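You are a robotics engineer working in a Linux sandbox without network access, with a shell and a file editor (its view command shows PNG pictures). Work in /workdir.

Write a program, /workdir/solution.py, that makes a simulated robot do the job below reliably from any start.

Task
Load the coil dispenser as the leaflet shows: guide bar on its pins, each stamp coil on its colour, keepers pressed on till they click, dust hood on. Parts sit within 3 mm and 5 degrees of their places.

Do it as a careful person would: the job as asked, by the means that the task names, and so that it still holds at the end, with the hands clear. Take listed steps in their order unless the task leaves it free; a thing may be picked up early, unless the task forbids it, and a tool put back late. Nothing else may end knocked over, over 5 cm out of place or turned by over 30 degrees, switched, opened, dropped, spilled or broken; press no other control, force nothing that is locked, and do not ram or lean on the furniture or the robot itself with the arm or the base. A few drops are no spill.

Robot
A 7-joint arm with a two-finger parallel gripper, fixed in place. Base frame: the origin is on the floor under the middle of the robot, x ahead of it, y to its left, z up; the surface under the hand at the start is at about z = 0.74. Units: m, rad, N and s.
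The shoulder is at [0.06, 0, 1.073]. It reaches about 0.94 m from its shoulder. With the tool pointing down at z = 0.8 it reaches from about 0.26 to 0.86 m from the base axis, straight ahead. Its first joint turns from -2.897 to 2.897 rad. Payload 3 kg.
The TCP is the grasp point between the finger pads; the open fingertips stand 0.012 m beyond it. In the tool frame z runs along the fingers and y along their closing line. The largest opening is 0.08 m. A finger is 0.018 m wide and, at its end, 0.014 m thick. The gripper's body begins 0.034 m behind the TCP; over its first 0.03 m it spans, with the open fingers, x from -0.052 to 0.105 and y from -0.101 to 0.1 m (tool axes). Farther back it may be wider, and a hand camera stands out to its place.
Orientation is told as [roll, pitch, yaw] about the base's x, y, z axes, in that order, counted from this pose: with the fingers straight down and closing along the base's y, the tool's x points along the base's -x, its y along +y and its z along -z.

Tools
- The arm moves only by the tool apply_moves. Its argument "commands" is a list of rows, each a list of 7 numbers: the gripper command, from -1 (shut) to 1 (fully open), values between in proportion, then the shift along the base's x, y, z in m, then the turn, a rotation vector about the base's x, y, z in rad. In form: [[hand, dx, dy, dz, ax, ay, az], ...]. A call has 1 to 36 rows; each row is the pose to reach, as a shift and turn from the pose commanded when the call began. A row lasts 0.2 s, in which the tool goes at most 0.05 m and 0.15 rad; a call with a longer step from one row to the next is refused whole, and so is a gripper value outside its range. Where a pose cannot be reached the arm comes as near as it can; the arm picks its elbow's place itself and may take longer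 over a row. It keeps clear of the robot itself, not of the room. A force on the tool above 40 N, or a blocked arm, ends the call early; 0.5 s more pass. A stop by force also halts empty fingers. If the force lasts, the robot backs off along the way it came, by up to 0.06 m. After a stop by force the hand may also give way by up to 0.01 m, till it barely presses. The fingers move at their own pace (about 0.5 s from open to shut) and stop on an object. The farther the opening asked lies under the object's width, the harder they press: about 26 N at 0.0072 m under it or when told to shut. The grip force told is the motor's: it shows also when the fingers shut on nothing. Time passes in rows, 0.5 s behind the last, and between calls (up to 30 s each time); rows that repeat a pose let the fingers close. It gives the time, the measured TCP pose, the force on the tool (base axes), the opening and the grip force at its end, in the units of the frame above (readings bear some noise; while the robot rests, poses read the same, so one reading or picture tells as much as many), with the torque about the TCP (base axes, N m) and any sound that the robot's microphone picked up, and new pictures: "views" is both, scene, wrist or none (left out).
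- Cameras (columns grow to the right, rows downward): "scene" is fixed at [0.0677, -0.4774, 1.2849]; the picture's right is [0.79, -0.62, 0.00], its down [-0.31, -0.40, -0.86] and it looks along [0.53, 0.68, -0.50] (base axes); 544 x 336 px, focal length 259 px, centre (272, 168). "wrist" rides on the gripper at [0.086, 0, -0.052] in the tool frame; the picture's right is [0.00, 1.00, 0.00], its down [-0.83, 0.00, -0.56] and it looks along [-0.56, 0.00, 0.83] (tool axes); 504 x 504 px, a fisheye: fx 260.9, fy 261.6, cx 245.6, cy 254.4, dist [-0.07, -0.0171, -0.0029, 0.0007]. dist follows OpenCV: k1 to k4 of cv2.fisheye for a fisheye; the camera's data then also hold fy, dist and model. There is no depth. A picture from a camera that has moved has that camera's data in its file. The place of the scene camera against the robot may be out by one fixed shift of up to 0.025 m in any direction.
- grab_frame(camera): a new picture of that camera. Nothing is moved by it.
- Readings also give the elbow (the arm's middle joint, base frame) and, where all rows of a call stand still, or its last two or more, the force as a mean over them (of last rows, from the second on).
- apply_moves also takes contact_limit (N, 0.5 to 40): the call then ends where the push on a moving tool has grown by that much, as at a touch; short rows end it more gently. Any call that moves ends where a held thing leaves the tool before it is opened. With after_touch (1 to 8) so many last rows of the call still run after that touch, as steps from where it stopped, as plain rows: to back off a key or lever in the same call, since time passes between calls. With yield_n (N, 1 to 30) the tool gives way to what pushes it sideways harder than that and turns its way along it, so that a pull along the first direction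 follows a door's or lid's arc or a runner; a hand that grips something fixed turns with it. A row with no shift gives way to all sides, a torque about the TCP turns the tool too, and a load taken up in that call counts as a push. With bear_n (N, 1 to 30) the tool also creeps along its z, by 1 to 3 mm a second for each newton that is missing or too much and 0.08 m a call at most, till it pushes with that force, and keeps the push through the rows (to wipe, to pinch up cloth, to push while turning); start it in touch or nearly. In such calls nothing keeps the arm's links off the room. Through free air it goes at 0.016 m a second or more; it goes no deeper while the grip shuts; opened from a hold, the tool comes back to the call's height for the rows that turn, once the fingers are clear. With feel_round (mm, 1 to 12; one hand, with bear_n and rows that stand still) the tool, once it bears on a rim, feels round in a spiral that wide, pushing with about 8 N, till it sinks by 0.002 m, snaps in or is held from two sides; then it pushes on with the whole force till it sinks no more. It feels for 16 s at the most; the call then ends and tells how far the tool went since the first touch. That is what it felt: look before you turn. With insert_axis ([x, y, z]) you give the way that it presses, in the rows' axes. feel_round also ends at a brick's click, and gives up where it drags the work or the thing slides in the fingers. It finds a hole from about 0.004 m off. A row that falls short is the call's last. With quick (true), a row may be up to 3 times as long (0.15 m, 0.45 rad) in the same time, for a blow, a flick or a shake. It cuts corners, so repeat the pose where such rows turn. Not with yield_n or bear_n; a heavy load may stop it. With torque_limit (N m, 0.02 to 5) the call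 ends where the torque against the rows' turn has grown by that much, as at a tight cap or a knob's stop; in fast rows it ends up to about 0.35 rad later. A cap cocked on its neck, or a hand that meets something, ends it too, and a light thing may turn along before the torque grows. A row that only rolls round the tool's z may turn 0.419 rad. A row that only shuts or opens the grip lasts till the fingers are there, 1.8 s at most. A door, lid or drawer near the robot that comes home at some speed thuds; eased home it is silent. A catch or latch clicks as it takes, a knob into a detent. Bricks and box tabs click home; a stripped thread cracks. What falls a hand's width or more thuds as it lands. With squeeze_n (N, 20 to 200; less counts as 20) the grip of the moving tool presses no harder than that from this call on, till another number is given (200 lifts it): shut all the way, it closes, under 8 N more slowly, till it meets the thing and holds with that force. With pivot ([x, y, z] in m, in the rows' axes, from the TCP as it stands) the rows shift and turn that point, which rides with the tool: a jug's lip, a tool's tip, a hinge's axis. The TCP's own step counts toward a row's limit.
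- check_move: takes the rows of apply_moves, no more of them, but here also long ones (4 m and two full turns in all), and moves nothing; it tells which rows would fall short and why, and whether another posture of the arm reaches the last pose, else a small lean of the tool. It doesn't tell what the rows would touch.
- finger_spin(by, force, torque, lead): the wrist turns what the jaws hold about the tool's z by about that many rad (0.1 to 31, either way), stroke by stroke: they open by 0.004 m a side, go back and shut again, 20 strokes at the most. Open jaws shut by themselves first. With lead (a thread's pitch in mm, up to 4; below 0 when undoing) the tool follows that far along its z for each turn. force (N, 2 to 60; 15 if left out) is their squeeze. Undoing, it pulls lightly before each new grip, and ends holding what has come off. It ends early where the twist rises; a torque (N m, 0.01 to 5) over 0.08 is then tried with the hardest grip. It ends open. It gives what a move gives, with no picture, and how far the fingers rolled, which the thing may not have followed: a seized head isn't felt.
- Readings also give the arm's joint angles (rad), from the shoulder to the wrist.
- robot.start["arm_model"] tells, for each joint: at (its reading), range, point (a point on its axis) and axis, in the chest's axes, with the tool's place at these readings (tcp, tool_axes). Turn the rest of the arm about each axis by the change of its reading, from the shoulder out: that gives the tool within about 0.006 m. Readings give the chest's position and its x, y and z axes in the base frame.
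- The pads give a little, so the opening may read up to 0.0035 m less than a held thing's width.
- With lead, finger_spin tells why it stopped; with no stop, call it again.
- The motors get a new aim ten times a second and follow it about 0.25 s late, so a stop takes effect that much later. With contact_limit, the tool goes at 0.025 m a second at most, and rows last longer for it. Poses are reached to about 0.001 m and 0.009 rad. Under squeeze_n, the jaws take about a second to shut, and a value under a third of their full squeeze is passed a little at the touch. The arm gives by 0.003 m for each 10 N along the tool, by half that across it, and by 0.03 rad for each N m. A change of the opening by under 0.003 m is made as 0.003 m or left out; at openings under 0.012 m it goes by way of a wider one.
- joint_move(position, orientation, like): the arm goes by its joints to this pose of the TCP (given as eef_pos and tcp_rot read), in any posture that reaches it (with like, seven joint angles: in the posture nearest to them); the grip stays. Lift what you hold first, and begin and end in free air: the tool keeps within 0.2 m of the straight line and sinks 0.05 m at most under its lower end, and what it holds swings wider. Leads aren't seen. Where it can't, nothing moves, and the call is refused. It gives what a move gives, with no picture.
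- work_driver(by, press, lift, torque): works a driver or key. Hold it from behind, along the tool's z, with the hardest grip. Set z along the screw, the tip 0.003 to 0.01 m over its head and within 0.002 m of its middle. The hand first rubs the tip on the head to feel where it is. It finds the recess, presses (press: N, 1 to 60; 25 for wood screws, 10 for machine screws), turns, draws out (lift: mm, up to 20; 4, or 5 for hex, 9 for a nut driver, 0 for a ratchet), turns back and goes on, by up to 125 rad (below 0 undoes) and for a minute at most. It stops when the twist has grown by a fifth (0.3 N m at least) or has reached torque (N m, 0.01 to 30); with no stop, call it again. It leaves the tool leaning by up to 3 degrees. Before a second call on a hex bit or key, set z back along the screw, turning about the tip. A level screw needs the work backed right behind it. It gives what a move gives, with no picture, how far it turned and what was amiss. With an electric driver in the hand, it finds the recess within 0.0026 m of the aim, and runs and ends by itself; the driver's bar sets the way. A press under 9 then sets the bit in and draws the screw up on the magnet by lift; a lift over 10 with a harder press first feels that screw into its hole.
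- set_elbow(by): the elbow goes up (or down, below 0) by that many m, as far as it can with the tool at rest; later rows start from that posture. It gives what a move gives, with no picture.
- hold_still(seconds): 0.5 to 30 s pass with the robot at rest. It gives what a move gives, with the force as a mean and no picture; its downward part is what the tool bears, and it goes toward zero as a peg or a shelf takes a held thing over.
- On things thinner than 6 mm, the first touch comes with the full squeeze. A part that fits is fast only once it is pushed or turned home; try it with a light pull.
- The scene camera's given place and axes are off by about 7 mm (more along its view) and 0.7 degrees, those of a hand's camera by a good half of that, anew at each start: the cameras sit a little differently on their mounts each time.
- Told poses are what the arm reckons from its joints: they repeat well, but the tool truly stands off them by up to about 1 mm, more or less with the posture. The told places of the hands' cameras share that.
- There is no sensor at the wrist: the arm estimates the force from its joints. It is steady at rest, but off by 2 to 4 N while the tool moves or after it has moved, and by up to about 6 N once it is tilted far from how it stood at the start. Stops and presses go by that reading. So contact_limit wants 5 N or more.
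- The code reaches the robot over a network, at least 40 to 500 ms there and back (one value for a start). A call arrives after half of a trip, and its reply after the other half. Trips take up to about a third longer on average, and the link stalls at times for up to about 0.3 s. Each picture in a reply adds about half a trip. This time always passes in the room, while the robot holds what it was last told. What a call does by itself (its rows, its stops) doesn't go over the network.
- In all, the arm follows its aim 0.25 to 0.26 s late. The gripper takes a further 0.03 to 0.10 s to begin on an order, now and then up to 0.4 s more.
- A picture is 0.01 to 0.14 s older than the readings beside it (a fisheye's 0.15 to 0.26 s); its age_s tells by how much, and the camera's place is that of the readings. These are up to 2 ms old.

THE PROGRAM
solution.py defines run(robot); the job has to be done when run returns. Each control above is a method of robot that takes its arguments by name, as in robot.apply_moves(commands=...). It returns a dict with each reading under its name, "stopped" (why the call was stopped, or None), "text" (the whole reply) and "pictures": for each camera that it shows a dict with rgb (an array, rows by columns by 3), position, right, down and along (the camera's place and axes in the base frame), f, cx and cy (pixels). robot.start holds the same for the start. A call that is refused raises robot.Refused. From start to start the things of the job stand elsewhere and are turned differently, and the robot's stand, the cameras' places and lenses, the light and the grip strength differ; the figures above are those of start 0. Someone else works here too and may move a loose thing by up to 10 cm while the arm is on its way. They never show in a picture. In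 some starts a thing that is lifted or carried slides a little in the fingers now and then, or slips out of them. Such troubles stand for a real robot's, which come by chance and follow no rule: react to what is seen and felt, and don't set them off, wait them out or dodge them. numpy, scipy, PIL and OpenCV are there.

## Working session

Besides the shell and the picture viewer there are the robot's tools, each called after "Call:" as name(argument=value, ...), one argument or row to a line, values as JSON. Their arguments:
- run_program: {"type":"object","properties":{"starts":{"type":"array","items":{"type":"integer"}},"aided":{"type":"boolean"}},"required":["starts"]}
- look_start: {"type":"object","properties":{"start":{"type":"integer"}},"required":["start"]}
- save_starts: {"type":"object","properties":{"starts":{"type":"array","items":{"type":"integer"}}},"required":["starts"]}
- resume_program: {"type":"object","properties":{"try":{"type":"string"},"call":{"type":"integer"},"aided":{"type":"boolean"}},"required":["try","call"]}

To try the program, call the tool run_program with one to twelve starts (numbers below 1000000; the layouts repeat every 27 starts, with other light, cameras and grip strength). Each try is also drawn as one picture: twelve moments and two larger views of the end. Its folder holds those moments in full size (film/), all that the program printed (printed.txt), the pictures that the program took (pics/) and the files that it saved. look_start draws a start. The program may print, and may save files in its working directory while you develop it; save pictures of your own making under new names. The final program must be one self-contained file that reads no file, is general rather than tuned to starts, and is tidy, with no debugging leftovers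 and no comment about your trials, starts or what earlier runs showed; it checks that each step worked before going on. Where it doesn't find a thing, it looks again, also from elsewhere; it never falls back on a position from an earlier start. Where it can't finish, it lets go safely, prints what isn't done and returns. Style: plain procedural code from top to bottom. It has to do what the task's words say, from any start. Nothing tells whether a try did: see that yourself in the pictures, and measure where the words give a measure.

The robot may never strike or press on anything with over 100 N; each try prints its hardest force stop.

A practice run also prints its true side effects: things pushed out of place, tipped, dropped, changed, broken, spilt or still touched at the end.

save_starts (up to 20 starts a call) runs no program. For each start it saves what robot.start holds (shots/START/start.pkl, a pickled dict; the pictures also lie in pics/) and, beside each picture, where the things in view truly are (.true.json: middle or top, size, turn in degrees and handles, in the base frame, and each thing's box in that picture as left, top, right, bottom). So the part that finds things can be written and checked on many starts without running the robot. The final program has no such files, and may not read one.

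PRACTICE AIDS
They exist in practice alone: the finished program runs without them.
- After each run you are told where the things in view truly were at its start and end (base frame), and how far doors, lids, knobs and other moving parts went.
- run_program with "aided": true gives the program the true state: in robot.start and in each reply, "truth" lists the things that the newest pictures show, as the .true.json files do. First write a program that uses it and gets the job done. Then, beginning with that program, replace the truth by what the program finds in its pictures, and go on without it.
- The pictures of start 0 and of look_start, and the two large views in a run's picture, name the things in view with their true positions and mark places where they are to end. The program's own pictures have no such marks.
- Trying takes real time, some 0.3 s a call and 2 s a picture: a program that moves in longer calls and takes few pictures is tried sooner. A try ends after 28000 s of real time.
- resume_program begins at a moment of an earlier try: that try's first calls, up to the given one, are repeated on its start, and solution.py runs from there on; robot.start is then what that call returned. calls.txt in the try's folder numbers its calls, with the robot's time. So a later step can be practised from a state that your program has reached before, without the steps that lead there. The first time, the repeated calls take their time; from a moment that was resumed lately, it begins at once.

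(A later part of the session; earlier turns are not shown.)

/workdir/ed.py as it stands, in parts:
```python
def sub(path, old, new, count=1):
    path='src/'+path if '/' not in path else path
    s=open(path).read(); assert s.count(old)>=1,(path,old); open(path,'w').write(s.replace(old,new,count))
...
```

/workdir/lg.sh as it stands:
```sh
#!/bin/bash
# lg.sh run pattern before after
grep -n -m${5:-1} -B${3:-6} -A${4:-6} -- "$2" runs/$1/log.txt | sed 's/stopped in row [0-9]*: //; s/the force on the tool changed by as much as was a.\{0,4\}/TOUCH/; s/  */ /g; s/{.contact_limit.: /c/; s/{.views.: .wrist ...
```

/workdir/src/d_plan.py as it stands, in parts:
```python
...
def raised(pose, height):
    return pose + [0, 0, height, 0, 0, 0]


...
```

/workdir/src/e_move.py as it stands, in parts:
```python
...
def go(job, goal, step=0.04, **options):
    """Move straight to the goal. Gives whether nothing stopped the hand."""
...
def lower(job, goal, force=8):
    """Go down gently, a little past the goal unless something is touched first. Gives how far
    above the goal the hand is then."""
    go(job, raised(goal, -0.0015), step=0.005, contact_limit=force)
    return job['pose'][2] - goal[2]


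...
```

```bash
cd /workdir && for s in 115 124 122; do echo == $s; awk '/plan_drag/{n=14} n>0{print; n--}' runs/026_start$s/log.txt | grep -v "untwist\|pick_up\|fit base\|find " | sed 's/stopped in row [0-9]*: //; s/the force on the tool changed by as much as was a.\{0,4\}/TOUCH/; s/  */ /g; s/{.contact_limit.: /c/; s/{.views.: .wrist.}//; s/q3.*//' | cut -c1-130 | tail -22; done
```

```text
== 115
 #131 t273 1 rows  -> [901.3 265.0 851.0 | -0.2 40.0 194.8] err 1.0 F[ 0.8 -2.7 -0.4] w80.0 pic32 
 fit keeper (916.1 218.9 740.0) yaw -0.0 m0.82 n48 s0.31 d[ 1.7 -1.3 -0. ] r[-0. 0. -0.] 
 plan_grasp : None (0.1s)
 plan_grasp : None (0.1s)
 plan_grasp : [908.0 238.6 757.4 | 0.0 42.0 180.0] w31 final False gap 4.4 (0.2s)
 plan_grasp : [901.0 236.9 757.2 | 0.0 48.0 172.5] w31 final False gap 5.9 (0.1s)
 plan_grasp : None (0.1s)
 plan_grasp : None (0.1s)
 plan_grasp : None (0.1s)
 plan_grasp : None (0.1s)
 plan_drag : [903.2 264.1 767.0 | 0.0 40.1 195.0] by [-90. 0. 0.] gap 14.0 (3.5s)
 #132 t277 1 rows -> [903.7 264.4 851.5 | 0.2 40.1 195.2] err 0.8 F[ 0.3 -1.1 -1.1] w80.0 
 #133 t282 18 rows c6} -> [903.6 264.3 766.7 | 0.3 40.1 195.2] err 4.3 F[ 1.7 -1.1 0.7] w80.0 TOUCH 
 #134 t282 1 rows -> [904.0 264.3 766.6 | 0.3 40.2 195.1] err 1.9 F[ 1.2 -1.2 2.5] w80.0 
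 #135 t287 19 rows c15} -> [813.4 264.0 766.4 | 0.5 40.2 195.2] err 1.4 F[ 3.5 -0.2 3.6] w80.0 
 #136 t288 3 rows -> [812.8 264.6 839.2 | 0.2 40.0 195.2] err 0.9 F[-1. -1.7 -0.5] w80.0 
 plan_grasp : [823.8 219.2 756.9 | 0.0 20.0 172.5] w31 final False gap 15.4 (0.2s)
 #137 t290 6 rows -> [823.2 219.8 840.9 | -0.1 19.8 172.7] err 1.3 F[ 0. 1.1 -0.2] w30.9 
 #138 t291 1 rows  -> [823.4 219.8 841.1 | -0.1 19.9 172.7] err 0.8 F[-0.1 1. 0. ] w30.9 pic33 
 fit keeper (829.5 221.2 740.0) yaw -0.0 m0.84 n48 s0.31 d[ 3.3 2.3 -0. ] r[ 0. -0. -0.] 
 plan_grasp : [826.2 221.6 757.3 | 0.0 28.0 172.5] w31 final False gap 19.3 (0.1s)
 #139 t292 2 rows -> [825.3 221.2 842.2 | -0.3 28.0 172.4] err 1.1 F[ 0.7 -1.5 0. ] w30.9 
== 124
 #173 t454 20 rows -> [452.7 753.8 850.9 | 0.1 36.2 244.0] err 0.8 F[-1.6 1.5 -0.3] w80.0 
 #174 t455 2 rows -> [443.1 781.0 853.2 | -0.2 40.0 255.2] err 1.4 F[-3.1 0.5 -0.9] w80.0 
 #175 t456 1 rows  -> [443.1 780.5 852.4 | -0.1 40.0 255.0] err 0.4 F[-2.1 1.1 -0.8] w80.0 pic45 
 fit keeper (489.2 769.6 740.0) yaw 0.0 m0.80 n48 s0.30 d[ 0.9 0.4 -0. ] r[ 0. 0. -0.] 
 plan_grasp : [485.5 765.9 757.2 | 0.0 48.0 225.0] w31 final False gap 4.6 (0.2s)
 plan_grasp : None (0.1s)
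 plan_grasp : None (0.1s)
 plan_grasp : None (0.2s)
 plan_grasp : [476.9 782.9 757.4 | 0.0 42.0 240.0] w31 final False gap 3.7 (0.2s)
 plan_grasp : [471.0 778.7 757.4 | 0.0 42.0 232.5] w31 final False gap 11.0 (0.2s)
 plan_drag : [443.6 781.0 767.0 | 0.0 40.1 255.0] by [-15.3 12.9 0. ] gap 11.0 (3.2s)
 #176 t461 1 rows -> [443.9 780.9 852.2 | -0.1 40.0 255.0] err 0.4 F[-2.4 0.7 -0.9] w80.0 
 #177 t466 18 rows c6} -> [444.0 781.3 767.2 | -0.1 40.1 255.1] err 4.8 F[-1.3 2.2 -0.2] w80.0 TOUCH 
 #178 t467 1 rows -> [444.2 781.3 767.0 | 0.0 40.1 255.0] err 1.8 F[-1.9 1.4 2.8] w79.8 
 #179 t469 5 rows c15} -> [428.3 793.9 766.8 | 0.4 40.2 254.9] err 1.5 F[-0.5 2.2 3.8] w80.0 
 #180 t471 3 rows -> [427.7 793.9 838.2 | -0.0 40.1 255.1] err 1.5 F[-1.8 1.9 -1.1] w80.0 
 #181 t476 20 rows -> [404.8 538.3 913.8 | 0.2 17.2 133.0] err 0.8 F[-1.5 2.2 -0.1] w80.0 
 #182 t480 15 rows -> [388.3 345.6 969.4 | 0.1 -0.2 41.6] err 0.7 F[-1.6 0.9 -0.8] w80.0 
 plan_grasp : [471.0 778.7 757.4 | 0.0 42.0 232.5] w31 final False gap 11.0 (0.2s)
 #183 t486 20 rows -> [439.9 616.8 890.0 | 0.3 26.1 160.8] err 0.6 F[-1.4 1.5 -0.6] w31.1 
 #184 t490 12 rows -> [470.7 778.8 842.6 | -0.1 41.8 232.5] err 0.4 F[-4.1 1.7 -1.9] w31.1 
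 #185 t491 1 rows  -> [470.7 778.8 842.4 | -0.2 41.9 232.4] err 0.4 F[-4.1 1.8 -1.5] w31.1 pic46 
== 122
 #36 t174 1 rows  -> [607.4 552.9 850.2 | -14.1 -0.0 59.5] err 0.6 F[-0.5 -1.6 0. ] w0.0 pic14 
 fit bar (598.1 557.7 740.1) yaw 134.5 m0.83 n124 s0.65 d[-0.3 0.1 0.1] r[ 0. -0. 0.] 
 fit keeper (499.9 664.5 740.0) yaw 0.0 m0.89 n49 s0.38 d[-0.3 0.1 -0. ] r[-0. -0. 0.] 
 plan_grasp : [637.1 516.2 756.8 | 10.6 0.0 -45.5] w21 final False gap 3.5 (1.3s)
 plan_grasp : [513.3 602.0 754.5 | 0.0 0.0 134.5] w80 final False gap 7.9 (1.0s)
 plan_grasp : [512.9 596.7 754.5 | 0.0 0.0 127.6] w60 final False gap 8.2 (4.2s)
 plan_grasp : None (4.0s)
 plan_grasp : None (3.5s)
 plan_grasp : [632.4 521.0 758.2 | 10.6 10.0 -45.5] w21 final False gap 2.2 (1.2s)
 plan_grasp : None (0.2s)
 plan_grasp : None (0.1s)
 plan_drag : [607.2 552.4 764.6 | -14.3 0.0 59.5] by [-14. 14.3 0. ] gap 7.9 (20.0s)
 #37 t196 1 rows -> [607.4 552.9 850.1 | -14.1 -0.0 59.5] err 0.8 F[-0.5 -1.5 -0.1] w0.0 
 #38 t201 18 rows c6} -> [607.5 552.0 765.0 | -14.0 0.0 59.5] err 4.9 F[-0.5 -1. 1. ] w0.0 TOUCH 
 #39 t202 1 rows -> [607.7 552.2 764.9 | -14.0 0.0 59.5] err 1.9 F[-0.9 -1.8 3.3] w0.0 
 #40 t203 5 rows c15} -> [594.2 566.4 764.8 | -14.1 -0.1 59.5] err 1.6 F[ 0.5 -2.5 4.8] w0.0 
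 #41 t205 4 rows -> [593.1 566.6 837.8 | -14.3 -0.3 59.4] err 1.4 F[ 0.3 -0.6 -0.2] w0.0 
 plan_grasp : [513.3 602.0 754.5 | 0.0 0.0 134.5] w80 final False gap 7.9 (0.8s)
 #42 t209 12 rows -> [512.7 602.2 839.0 | -0.3 0.0 134.5] err 0.9 F[-0.4 -1.5 0.4] w79.9 
 #43 t210 1 rows  -> [513.0 602.3 839.1 | -0.3 -0.1 134.3] err 0.6 F[-0.4 -1.5 0.7] w79.9 pic15 
 fit bar (585.2 571.7 740.1) yaw 134.5 m0.84 n117 s0.65 d[-1. -0.6 0.1] r[ 0. -0. -0.] 
 fit coil (417.2 611.7 740.0) yaw 0.0 m0.93 n77 s0.34 d[ 0. -0.1 -0. ] r[-0. 0. -0.] 
```

```bash
cd /workdir && W=200 ./lg.sh 026_start112 "passed its limit" 14 4; grep -n -A2 "^37\b" runs/026_start112/calls.txt | cut -c1-300; grep -h "passed its limit" runs/02[56]*/log.txt | wc -l;  W=140 ./lg.sh 026_start111 "did not close" 8 0;  W=140 ./lg.sh 026_start113 "did not close" 6 14
```

```text
55- #30 t92 18 rows c9} -> [650.8 441.5 754.5 | 0.0 0.2 -42.1] err 0.5 F[ 1.7 -0.4 1.7] w20.7 q3 0.04 q5 -0.04
56- #31 t93 1 rows -> [650.8 441.4 754.4 | 0.0 0.2 -42.1] err 0.5 F[ 1.7 -0.5 1.5] w11.3 q3 0.04 q5 -0.04
57- #32 t94 3 rows -> [650.2 441.2 824.2 | -0.1 0.1 -42.1] err 0.8 F[ 1. -1.8 -0.6] w11.3 q3 0.04 q5 -0.04
58- mount bar
59- line_up bar
60- plan_seat bar: [524.8 345.5 772.5 | 0.0 0.0 13.1] (0.0s)
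61- #33 t97 8 rows -> [524.9 345.4 825.1 | 0.2 -0.4 13.3] err 0.8 F[ 1.4 0.5 -0.5] w11.3 q3 0.23 q5 -0.21
62- #34 t98 1 rows  -> [524.8 345.7 824.8 | 0.2 -0.3 13.2] err 0.4 F[ 1.2 0.6 -0.5] w11.3 pic13 q3 0.23 q5 -0.20
63- track_held 
64- fit bar (496.5 339.0 810.3) yaw 13.4 m0.84 n67 s0.59 d[-0.2 -0.1 0.2] r[ 0.1 -0.4 0.2] 
65- fit base (501.2 316.8 740.1) yaw -166.7 m0.85 n232 s0.39 d[ 0.5 -1.4 0.1] r[ 0. -0. 0.2] 
66- plan_seat bar: [524.2 346.9 772.1 | -0.1 0.4 13.1] (0.0s)
67- #35 t99 1 rows -> [524.2 346.8 824.5 | -0.1 0.5 13.2] err 0.4 F[1.9 0. 0.5] w11.3 q3 0.23 q5 -0.20
68- #36 t102 11 rows c8} -> [525.0 346.8 772.3 | 0.0 0.3 13.2] err 1.9 F[-0.1 0.8 5.9] w11.3 q3 0.19 q5 -0.24
69: #37 t103 1 rows -> [524.4 346.6 770.0 | -0.1 0.4 13.2] err 1.0 F[ 0.6 -0.2 0.3] w21.1 the force on the tool passed its limit at 40 N (the q3 0.19 q5 -0.24
70- #38 t105 3 rows -> [524.4 346.6 837.5 | -0.1 0.3 13.2] err 0.4 F[1.6 0. 0.5] w21.1 q3 0.24 q5 -0.19
71- is_seated bar
72- #39 t106 1 rows  -> [524.4 346.7 837.5 | -0.1 0.3 13.2] err 0.4 F[1.5 0. 0.3] w21.1 pic14 q3 0.24 q5 -0.19
73- fit base (501.4 316.8 740.0) yaw -166.8 m0.81 n309 s0.39 d[-0.1 0.1 0. ] r[-0. -0. -0.1] 
37:37 99.0 s apply_moves
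38-38 102.1 s apply_moves
39-39 103.2 s apply_moves
1
140- fit coil (577.3 -129.3 739.9) yaw -0.0 m0.83 n87 s0.35 d[-0.4 -0.2 -0.1] r[-0. 0. -0.] 
141- fit base (690.6 -57.0 739.9) yaw -74.2 m0.70 n366 s0.40 d[-0.2 0.8 -0.1] r[0. 0. 0.2] 
142- fit keeper (590.7 -39.9 740.0) yaw -0.0 m0.89 n49 s0.33 d[-0.7 -0.2 -0. ] r[-0. 0. -0.] 
143- plan_grasp : [577.3 -129.3 764.0 | 0.0 0.0 105.0] w53 final True gap 30.2 (0.0s)
144- #60 t189 1 rows -> [577.9 -129.8 849.0 | 0.0 0.1 104.7] err 0.8 F[ 0.9 0.1 -1.6] w53.2 q3 0.47 q5 -0.32
145- #61 t193 18 rows c9} -> [577.6 -129.3 764.0 | -0.0 0.2 104.8] err 0.4 F[ 1.7 0.3 -0.1] w53.2 q3 0.33 q5 -0.47
146- #62 t194 1 rows -> [577.7 -129.3 764.1 | -0.0 0.2 104.8] err 0.4 F[1.8 0.2 0.3] w0.0 q3 0.33 q5 -0.47
147- #63 t196 1 rows -> [577.7 -129.3 764.1 | -0.0 0.2 104.7] err 0.4 F[1.6 0.3 0.3] w52.4 q3 0.33 q5 -0.47
148: !! RuntimeError('the fingers did not close on it properly')
311- fit keeper (840.6 327.4 740.0) yaw 0.0 m0.80 n48 s0.32 d[ 0.2 -0. -0. ] r[-0. 0. -0.] 
312- plan_grasp : [749.8 328.2 755.9 | 0.0 -10.0 105.8] w31 final False gap 32.4 (0.2s)
313- #159 t347 1 rows -> [750.3 327.9 840.8 | 0.2 -9.8 105.6] err 0.6 F[-3.7 0.5 -2.2] w31.0 q3 0.35 q5 -0.14 SILL 46 (model 29)
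314- #160 t351 17 rows c9} -> [750.0 328.3 756.2 | 0.2 -9.8 105.6] err 0.5 F[-1.5 -1.4 -2.1] w31.0 q3 0.32 q5 -0.16
315- #161 t352 1 rows -> [750.0 328.2 756.4 | -0.1 -10.2 105.6] err 0.6 F[-1.5 -0.9 -1.7] w0.0 q3 0.33 q5 -0.16
316- #162 t353 1 rows -> [750.0 328.2 756.3 | -0.1 -10.2 105.6] err 0.4 F[-1.5 -0.9 -1.7] w31.0 q3 0.33 q5 -0.16
317: !! RuntimeError('the fingers did not close on it properly')
318- #163 t355 4 rows -> [749.6 327.9 838.1 | -0.1 -10.2 105.5] err 0.5 F[-2.2 0.1 -1.7] w31.0 q3 0.35 q5 -0.14 SILL 47 (model 30)
319- untwist_arm 
320- pick_up blue keeper
321- plan_grasp : [749.5 328.1 755.9 | 0.0 -10.0 90.8] w31 final False gap 35.5 (0.2s)
322- #164 t356 3 rows -> [749.3 328.1 840.6 | -0.2 -9.8 90.8] err 0.5 F[-2.5 -1.6 -1.9] w31.0 q3 0.30 q5 -0.11 SILL 46 (model 30)
323- #165 t357 1 rows  -> [749.2 328.3 840.6 | -0.1 -9.8 90.9] err 0.5 F[-2.3 -2.2 -2.1] w31.0 pic45 q3 0.30 q5 -0.11 SILL 46 (model 29)
324- fit keeper (749.5 328.6 740.0) yaw 0.8 m0.01 n49 s0.00 d[-0. -0.7 -0. ] r[0. 0. 0.] 
325- find blue keeper: keeper (744.5 402.9 740.0) yaw -0.0 m0.92 n49 s0.32 (0.6s)
326- fit keeper (840.5 327.2 740.0) yaw -0.0 m0.85 n49 s0.32 d[-0. -0.1 -0. ] r[-0. 0. -0.] 
327- plan_grasp : [740.3 399.8 757.2 | 0.0 48.0 217.5] w31 final False gap 12.1 (0.2s)
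328- #166 t360 6 rows -> [634.0 162.5 840.2 | -0.2 -4.9 90.9] err 0.7 F[-2.9 -0.6 -3.2] w31.0 q3 0.30 q5 -0.11
329- #167 t365 20 rows -> [719.0 352.7 842.2 | -0.1 37.3 192.3] err 0.5 F[-1.1 0.2 -0.7] w31.0 q3 0.05 q5 -1.23
330- #168 t367 5 rows -> [740.9 399.7 842.3 | 0.1 47.9 217.6] err 0.6 F[ 0.1 -1. -1. ] w31.0 q3 -0.01 q5 -1.74
331- #169 t368 1 rows  -> [740.7 400.0 842.4 | 0.0 47.9 217.6] err 0.4 F[-0.3 -1.6 -1.4] w31.0 pic46 q3 -0.02 q5 -1.73
```

```bash
cd /workdir && cat > t_e.py <<'E'
from ed import *
D,F,C,M='d_plan.py','f_job.py','c_detect.py','e_move.py'
sub(M,'''    """Go down gently, a little past the goal unless something is touched first. Gives how far
    above the goal the hand is then."""
    go(job, raised(goal, -0.0015), step=0.005, contact_limit=force)
''','''    """Go down gently, a little past the goal unless something is touched first, and ease off.
    Gives how far above the goal the hand is then."""
    if go(job, raised(goal, -0.0015), step=0.005, contact_limit=force):
        go(job, job['pose'])
''')
E
python t_e.py && ./build.sh dbg
```

```text
(no output)
```

Call:
run_program(
  starts=[117,118,119,120,121,123,125,126,127,128],
)

```text
start 117: the program ran to its end; ended at 356 s after 155 calls; force stops 0; side effects: none; picture: runs/027_start117/film.png
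truly, at the start (base frame, m): coil dispenser base middle [0.628, 0.122, 0.766], turned 89.0 degrees; guide bar middle [0.519, 0.16, 0.745], turned -77.0 degrees; dust hood middle [0.727, -0.104, 0.774], turned -66.0 degrees; red stamp coil middle [0.597, 0.347, 0.752], turned 145.0 degrees; blue stamp coil middle [0.746, 0.305, 0.752], turned 58.0 degrees; green stamp coil middle [0.758, 0.056, 0.752], turned -65.0 degrees; coil keeper middle [0.807, 0.465, 0.746], turned -72.0 degrees; coil keeper middle [0.692, 0.391, 0.746], turned -91.0 degrees; coil keeper middle [0.757, 0.171, 0.746], turned -169.0 degrees
truly, at the end (base frame, m): coil dispenser base middle [0.628, 0.122, 0.766], turned 89.0 degrees; guide bar middle [0.652, 0.121, 0.763], turned -91.0 degrees; dust hood middle [0.629, 0.121, 0.786], turned -91.0 degrees; red stamp coil middle [0.619, 0.064, 0.771], turned 144.0 degrees; blue stamp coil middle [0.62, 0.122, 0.771], turned 57.0 degrees; green stamp coil middle [0.622, 0.18, 0.771], turned -29.0 degrees; coil keeper middle [0.62, 0.122, 0.789], turned 166.0 degrees; coil keeper middle [0.619, 0.064, 0.789], turned -93.0 degrees; coil keeper middle [0.621, 0.18, 0.789], turned -126.0 degrees; star type middle [0.605, -0.23, 0.752], turned -86.0 degrees; letter l type middle [0.665, -0.23, 0.752], turned 88.0 degrees
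The dispenser is loaded.
calls 153 pics 36 real 363s cpu 52s

start 118: the program ran to its end; ended at 261 s after 147 calls; force stops 0; side effects: none; picture: runs/027_start118/film.png
truly, at the start (base frame, m): coil dispenser base middle [0.608, -0.025, 0.766], turned -162.0 degrees; guide bar middle [0.764, 0.05, 0.745], turned -75.0 degrees; dust hood middle [0.664, -0.213, 0.774], turned -133.0 degrees; red stamp coil middle [0.672, 0.133, 0.752], turned -14.0 degrees; blue stamp coil middle [0.741, 0.19, 0.752], turned -159.0 degrees; green stamp coil middle [0.49, 0.144, 0.752], turned -169.0 degrees; coil keeper middle [0.585, 0.133, 0.746], turned -1.0 degrees; coil keeper middle [0.674, 0.346, 0.746], turned 131.0 degrees; coil keeper middle [0.591, 0.31, 0.746], turned -88.0 degrees; star type middle [0.605, -0.33, 0.752], turned -86.0 degrees
truly, at the end (base frame, m): coil dispenser base middle [0.608, -0.025, 0.766], turned -162.0 degrees; guide bar middle [0.6, -0.002, 0.763], turned -162.0 degrees; dust hood middle [0.608, -0.025, 0.786], turned -162.0 degrees; red stamp coil middle [0.665, -0.015, 0.771], turned -11.0 degrees; blue stamp coil middle [0.61, -0.033, 0.771], turned -156.0 degrees; green stamp coil middle [0.555, -0.05, 0.771], turned -166.0 degrees; coil keeper middle [0.555, -0.05, 0.789], turned 3.0 degrees; coil keeper middle [0.61, -0.032, 0.789], turned 133.0 degrees; coil keeper middle [0.665, -0.014, 0.789], turned -85.0 degrees; star type middle [0.605, -0.33, 0.752], turned -86.0 degrees; letter l type middle [0.665, -0.33, 0.752], turned 88.0 degrees; dispenser leaflet middle [0.915, -0.022, 0.873], turned -94.0 degrees
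The dispenser is loaded.
calls 146 pics 36 real 347s cpu 58s

start 119: the program ran to its end; ended at 393 s after 211 calls; force stops 0; side effects: none; picture: runs/027_start119/film.png
truly, at the start (base frame, m): coil dispenser base middle [0.768, -0.023, 0.766], turned -87.0 degrees; guide bar middle [0.847, -0.046, 0.745], turned -90.0 degrees; dust hood middle [0.63, -0.264, 0.774], turned 92.0 degrees; red stamp coil middle [0.835, -0.21, 0.752], turned 124.0 degrees; blue stamp coil middle [0.744, 0.181, 0.752], turned -47.0 degrees; green stamp coil middle [0.599, 0.042, 0.752], turned -54.0 degrees; coil keeper middle [0.909, 0.224, 0.746], turned 1.0 degrees; coil keeper middle [0.638, -0.036, 0.746], turned 39.0 degrees; coil keeper middle [0.712, 0.282, 0.746], turned -174.0 degrees
truly, at the end (base frame, m): coil dispenser base middle [0.73, -0.113, 0.766], turned -86.0 degrees; guide bar middle [0.706, -0.115, 0.763], turned -86.0 degrees; dust hood middle [0.731, -0.114, 0.786], turned 94.0 degrees; red stamp coil middle [0.734, -0.055, 0.771], turned 107.0 degrees; blue stamp coil middle [0.738, -0.113, 0.771], turned -48.0 degrees; green stamp coil middle [0.743, -0.17, 0.771], turned -57.0 degrees; coil keeper middle [0.742, -0.17, 0.789], turned -93.0 degrees; coil keeper middle [0.738, -0.113, 0.789], turned -9.0 degrees; coil keeper middle [0.733, -0.055, 0.789], turned 108.0 degrees; star type middle [0.705, -0.38, 0.752], turned -86.0 degrees
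blue coil: it slipped out of the fingers
blue coil: it slipped out of the fingers
The dispenser is loaded.
calls 209 pics 49 real 398s cpu 73s

start 120: the program ran to its end; ended at 501 s after 225 calls; force stops 0; side effects: none; picture: runs/027_start120/film.png
truly, at the start (base frame, m): coil dispenser base middle [0.55, 0.041, 0.766], turned -90.0 degrees; guide bar middle [0.58, -0.168, 0.745], turned 179.0 degrees; dust hood middle [0.657, -0.32, 0.774], turned -18.0 degrees; red stamp coil middle [0.746, 0.094, 0.752], turned -50.0 degrees; blue stamp coil middle [0.722, 0.165, 0.752], turned 179.0 degrees; green stamp coil middle [0.739, -0.135, 0.752], turned 48.0 degrees; coil keeper middle [0.802, 0.166, 0.746], turned -45.0 degrees; coil keeper middle [0.613, 0.239, 0.746], turned 27.0 degrees; coil keeper middle [0.675, -0.018, 0.746], turned -21.0 degrees; star type middle [0.605, -0.43, 0.752], turned -86.0 degrees
truly, at the end (base frame, m): coil dispenser base middle [0.549, 0.041, 0.766], turned -90.0 degrees; guide bar middle [0.525, 0.041, 0.763], turned 90.0 degrees; dust hood middle [0.55, 0.041, 0.786], turned -90.0 degrees; red stamp coil middle [0.558, 0.098, 0.771], turned -76.0 degrees; blue stamp coil middle [0.557, 0.04, 0.771], turned 179.0 degrees; green stamp coil middle [0.558, -0.017, 0.771], turned 68.0 degrees; coil keeper middle [0.557, 0.041, 0.789], turned -49.0 degrees; coil keeper middle [0.557, 0.099, 0.789], turned 77.0 degrees; coil keeper middle [0.557, -0.017, 0.789], turned -50.0 degrees
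red coil: it slipped out of the fingers
green coil: it slipped out of the fingers
hood: it slipped out of the fingers
hood: it slipped out of the fingers
The dispenser is loaded.
calls 222 pics 56 real 430s cpu 75s

start 121: the program ran to its end; ended at 421 s after 190 calls; force stops 0; side effects: none; picture: runs/027_start121/film.png
truly, at the start (base frame, m): coil dispenser base middle [0.483, 0.446, 0.766], turned -174.0 degrees; guide bar middle [0.657, 0.535, 0.745], turned -38.0 degrees; dust hood middle [0.628, 0.31, 0.774], turned -142.0 degrees; red stamp coil middle [0.357, 0.521, 0.752], turned 142.0 degrees; blue stamp coil middle [0.406, 0.675, 0.752], turned 0.0 degrees; green stamp coil middle [0.257, 0.484, 0.752], turned 135.0 degrees; coil keeper middle [0.471, 0.627, 0.746], turned 102.0 degrees; coil keeper middle [0.407, 0.571, 0.746], turned 63.0 degrees; coil keeper middle [0.499, 0.673, 0.746], turned 13.0 degrees
truly, at the end (base frame, m): coil dispenser base middle [0.483, 0.446, 0.766], turned -174.0 degrees; guide bar middle [0.481, 0.47, 0.763], turned 6.0 degrees; dust hood middle [0.483, 0.446, 0.786], turned -174.0 degrees; red stamp coil middle [0.542, 0.444, 0.771], turned 88.0 degrees; blue stamp coil middle [0.484, 0.438, 0.771], turned -8.0 degrees; green stamp coil middle [0.427, 0.431, 0.771], turned 170.0 degrees; coil keeper middle [0.542, 0.444, 0.789], turned 101.0 degrees; coil keeper middle [0.427, 0.431, 0.789], turned 23.0 degrees; coil keeper middle [0.484, 0.438, 0.789], turned -61.0 degrees
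green coil: it slipped out of the fingers
blue keeper: it slipped out of the fingers
The dispenser is loaded.
calls 186 pics 45 real 372s cpu 60s

start 123: the program ran to its end; ended at 289 s after 160 calls; force stops 0; side effects: none; picture: runs/027_start123/film.png
truly, at the start (base frame, m): coil dispenser base middle [0.451, 0.488, 0.766], turned -4.0 degrees; guide bar middle [0.575, 0.559, 0.745], turned -52.0 degrees; dust hood middle [0.569, 0.332, 0.774], turned 43.0 degrees; red stamp coil middle [0.483, 0.7, 0.752], turned -135.0 degrees; blue stamp coil middle [0.346, 0.61, 0.752], turned -77.0 degrees; green stamp coil middle [0.275, 0.564, 0.752], turned 76.0 degrees; coil keeper middle [0.403, 0.677, 0.746], turned 136.0 degrees; coil keeper middle [0.313, 0.815, 0.746], turned 123.0 degrees; coil keeper middle [0.209, 0.653, 0.746], turned -106.0 degrees
truly, at the end (base frame, m): coil dispenser base middle [0.451, 0.488, 0.766], turned -4.0 degrees; guide bar middle [0.449, 0.465, 0.763], turned -4.0 degrees; dust hood middle [0.451, 0.488, 0.786], turned -4.0 degrees; red stamp coil middle [0.394, 0.5, 0.771], turned 175.0 degrees; blue stamp coil middle [0.451, 0.497, 0.771], turned -73.0 degrees; green stamp coil middle [0.509, 0.492, 0.771], turned 79.0 degrees; coil keeper middle [0.394, 0.5, 0.789], turned 140.0 degrees; coil keeper middle [0.452, 0.496, 0.789], turned 51.0 degrees; coil keeper middle [0.51, 0.492, 0.789], turned -104.0 degrees
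The dispenser is loaded.
calls 157 pics 35 real 306s cpu 39s

start 125: the program ran to its end; ended at 357 s after 183 calls; force stops 0; side effects: none; picture: runs/027_start125/film.png
truly, at the start (base frame, m): coil dispenser base middle [0.536, 0.127, 0.766], turned -94.0 degrees; guide bar middle [0.644, 0.164, 0.745], turned -93.0 degrees; dust hood middle [0.6, -0.15, 0.774], turned 66.0 degrees; red stamp coil middle [0.724, 0.182, 0.752], turned -154.0 degrees; blue stamp coil middle [0.712, 0.405, 0.752], turned -143.0 degrees; green stamp coil middle [0.735, 0.295, 0.752], turned 116.0 degrees; coil keeper middle [0.626, 0.335, 0.746], turned 70.0 degrees; coil keeper middle [0.7, 0.017, 0.746], turned -29.0 degrees; coil keeper middle [0.599, 0.269, 0.746], turned 41.0 degrees; star type middle [0.605, -0.28, 0.752], turned -86.0 degrees; letter r type middle [0.605, -0.345, 0.752], turned 88.0 degrees; letter l type middle [0.665, -0.28, 0.752], turned 88.0 degrees; figure seven type middle [0.665, -0.345, 0.752], turned 90.0 degrees; letter t type middle [0.605, -0.41, 0.752], turned -87.0 degrees; figure nine type middle [0.725, -0.28, 0.752], turned -85.0 degrees; star type middle [0.665, -0.41, 0.752], turned -83.0 degrees
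truly, at the end (base frame, m): coil dispenser base middle [0.536, 0.127, 0.766], turned -94.0 degrees; guide bar middle [0.512, 0.129, 0.763], turned -94.0 degrees; dust hood middle [0.537, 0.127, 0.786], turned 86.0 degrees; red stamp coil middle [0.549, 0.185, 0.771], turned -92.0 degrees; blue stamp coil middle [0.544, 0.127, 0.771], turned -136.0 degrees; green stamp coil middle [0.54, 0.069, 0.771], turned 120.0 degrees; coil keeper middle [0.548, 0.185, 0.789], turned 74.0 degrees; coil keeper middle [0.54, 0.069, 0.789], turned -40.0 degrees; coil keeper middle [0.544, 0.127, 0.789], turned 38.0 degrees
red coil: it slipped out of the fingers
red coil: it slipped out of the fingers
red coil: the fingers did not close on it properly
The dispenser is loaded.
calls 181 pics 47 real 362s cpu 62s

start 126: the program ran to its end; ended at 254 s after 146 calls; force stops 0; side effects: none; picture: runs/027_start126/film.png
truly, at the start (base frame, m): coil dispenser base middle [0.652, 0.01, 0.766], turned -90.0 degrees; guide bar middle [0.76, 0.047, 0.745], turned -112.0 degrees; dust hood middle [0.682, -0.201, 0.774], turned 146.0 degrees; red stamp coil middle [0.518, 0.0, 0.752], turned -71.0 degrees; blue stamp coil middle [0.607, 0.338, 0.752], turned -135.0 degrees; green stamp coil middle [0.687, 0.275, 0.752], turned -167.0 degrees; coil keeper middle [0.589, 0.19, 0.746], turned 108.0 degrees; coil keeper middle [0.686, 0.175, 0.746], turned -151.0 degrees; coil keeper middle [0.734, 0.202, 0.746], turned -96.0 degrees
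truly, at the end (base frame, m): coil dispenser base middle [0.652, 0.01, 0.766], turned -91.0 degrees; guide bar middle [0.629, 0.009, 0.763], turned -91.0 degrees; dust hood middle [0.652, 0.009, 0.786], turned 89.0 degrees; red stamp coil middle [0.661, 0.067, 0.771], turned -74.0 degrees; blue stamp coil middle [0.66, 0.009, 0.771], turned -98.0 degrees; green stamp coil middle [0.659, -0.048, 0.771], turned -168.0 degrees; coil keeper middle [0.66, 0.01, 0.789], turned 107.0 degrees; coil keeper middle [0.661, 0.068, 0.789], turned -114.0 degrees; coil keeper middle [0.659, -0.048, 0.789], turned -97.0 degrees; star type middle [0.605, -0.33, 0.752], turned -86.0 degrees
The dispenser is loaded.
calls 144 pics 34 real 341s cpu 55s

start 127: the program ran to its end; ended at 348 s after 185 calls; force stops 0; side effects: none; picture: runs/027_start127/film.png
truly, at the start (base frame, m): coil dispenser base middle [0.433, 0.494, 0.766], turned 32.0 degrees; guide bar middle [0.594, 0.558, 0.745], turned 129.0 degrees; dust hood middle [0.664, 0.231, 0.774], turned -127.0 degrees; red stamp coil middle [0.552, 0.316, 0.752], turned 175.0 degrees; blue stamp coil middle [0.33, 0.602, 0.752], turned 134.0 degrees; green stamp coil middle [0.67, 0.431, 0.752], turned 174.0 degrees; coil keeper middle [0.416, 0.765, 0.746], turned -86.0 degrees; coil keeper middle [0.464, 0.678, 0.746], turned -17.0 degrees; coil keeper middle [0.304, 0.747, 0.746], turned -8.0 degrees
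truly, at the end (base frame, m): coil dispenser base middle [0.374, 0.521, 0.766], turned 34.0 degrees; guide bar middle [0.388, 0.502, 0.763], turned -146.0 degrees; dust hood middle [0.375, 0.521, 0.786], turned -146.0 degrees; red stamp coil middle [0.323, 0.496, 0.771], turned -172.0 degrees; blue stamp coil middle [0.37, 0.528, 0.771], turned 79.0 degrees; green stamp coil middle [0.418, 0.561, 0.771], turned 171.0 degrees; coil keeper middle [0.322, 0.495, 0.789], turned -98.0 degrees; coil keeper middle [0.37, 0.528, 0.789], turned -35.0 degrees; coil keeper middle [0.418, 0.561, 0.789], turned 49.0 degrees
The dispenser is loaded.
calls 182 pics 42 real 360s cpu 51s

start 128: the program ran to its end; ended at 289 s after 155 calls; force stops 0; side effects: none; picture: runs/027_start128/film.png
truly, at the start (base frame, m): coil dispenser base middle [0.641, -0.034, 0.766], turned -9.0 degrees; guide bar middle [0.54, 0.069, 0.745], turned -172.0 degrees; dust hood middle [0.682, -0.171, 0.774], turned 173.0 degrees; red stamp coil middle [0.605, 0.141, 0.752], turned -95.0 degrees; blue stamp coil middle [0.667, 0.353, 0.752], turned -43.0 degrees; green stamp coil middle [0.72, 0.15, 0.752], turned 111.0 degrees; coil keeper middle [0.756, 0.246, 0.746], turned 73.0 degrees; coil keeper middle [0.505, 0.116, 0.746], turned -80.0 degrees
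truly, at the end (base frame, m): coil dispenser base middle [0.641, -0.034, 0.766], turned -9.0 degrees; guide bar middle [0.638, -0.058, 0.763], turned 171.0 degrees; dust hood middle [0.641, -0.035, 0.786], turned 171.0 degrees; red stamp coil middle [0.584, -0.018, 0.771], turned -97.0 degrees; blue stamp coil middle [0.642, -0.027, 0.771], turned 8.0 degrees; green stamp coil middle [0.699, -0.035, 0.771], turned 110.0 degrees; coil keeper middle [0.585, -0.018, 0.789], turned 71.0 degrees; coil keeper middle [0.642, -0.026, 0.789], turned 71.0 degrees; coil keeper middle [0.7, -0.035, 0.789], turned -82.0 degrees; star type middle [0.605, -0.38, 0.752], turned -86.0 degrees
The dispenser is loaded.
calls 153 pics 35 real 353s cpu 56s
```

```bash
cd /workdir && ls && wc -l src/*.py && cat build.sh
```

```text
build.sh
data.py
dbg.py
devdraw.py
ed.py
exp_aided1.py
exp_survey.py
exp_tip.py
fitdev.py
fixed0.pkl
fixed1.pkl
fk.py
inj.py
layouts.pkl
lg.sh
lib_dev.py
mounts.pkl
mounts2.pkl
o0.txt
o1.txt
pics
rl.py
runs
shots
sol.py
solution.py
src
src_v1
src_v2
start0
t1.py
t2.py
t3.py
t4.py
t5.py
t6.py
t7.py
t8.py
t9.py
t_bar.py
t_base.py
t_bench.py
t_bench2.py
t_cal.py
t_cal2.py
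t_chk.py
t_col.py
t_dims.py
t_dims2.py
t_drop.py
t_e.py
t_fall.py
t_fore.py
t_fore2.py
t_grasp.py
t_hard.py
t_hard2.py
t_held.txt
t_hood.py
t_k7.py
t_leaf.py
t_parts.py
t_plan_view.py
t_prof.py
t_tmp.py
t_top.py
topdraw.py
v
  166 src/a_geometry.py
  146 src/b_camera.py
  353 src/c_detect.py
  381 src/d_plan.py
  105 src/e_move.py
  342 src/f_job.py
 1493 total
#!/bin/bash
# usage: build.sh [dbg [inject-dict]|final]
cd /workdir; cat src/[a-z]_*.py > sol.py
if [ "$1" = dbg ]; then cat sol.py dbg.py > solution.py; if [ -n "$2" ]; then echo "_INJ = $2" >> solution.py; cat inj.py >> solution.py; fi; elif [ "$1" = final ]; then cp sol.py solution.py; fi
```

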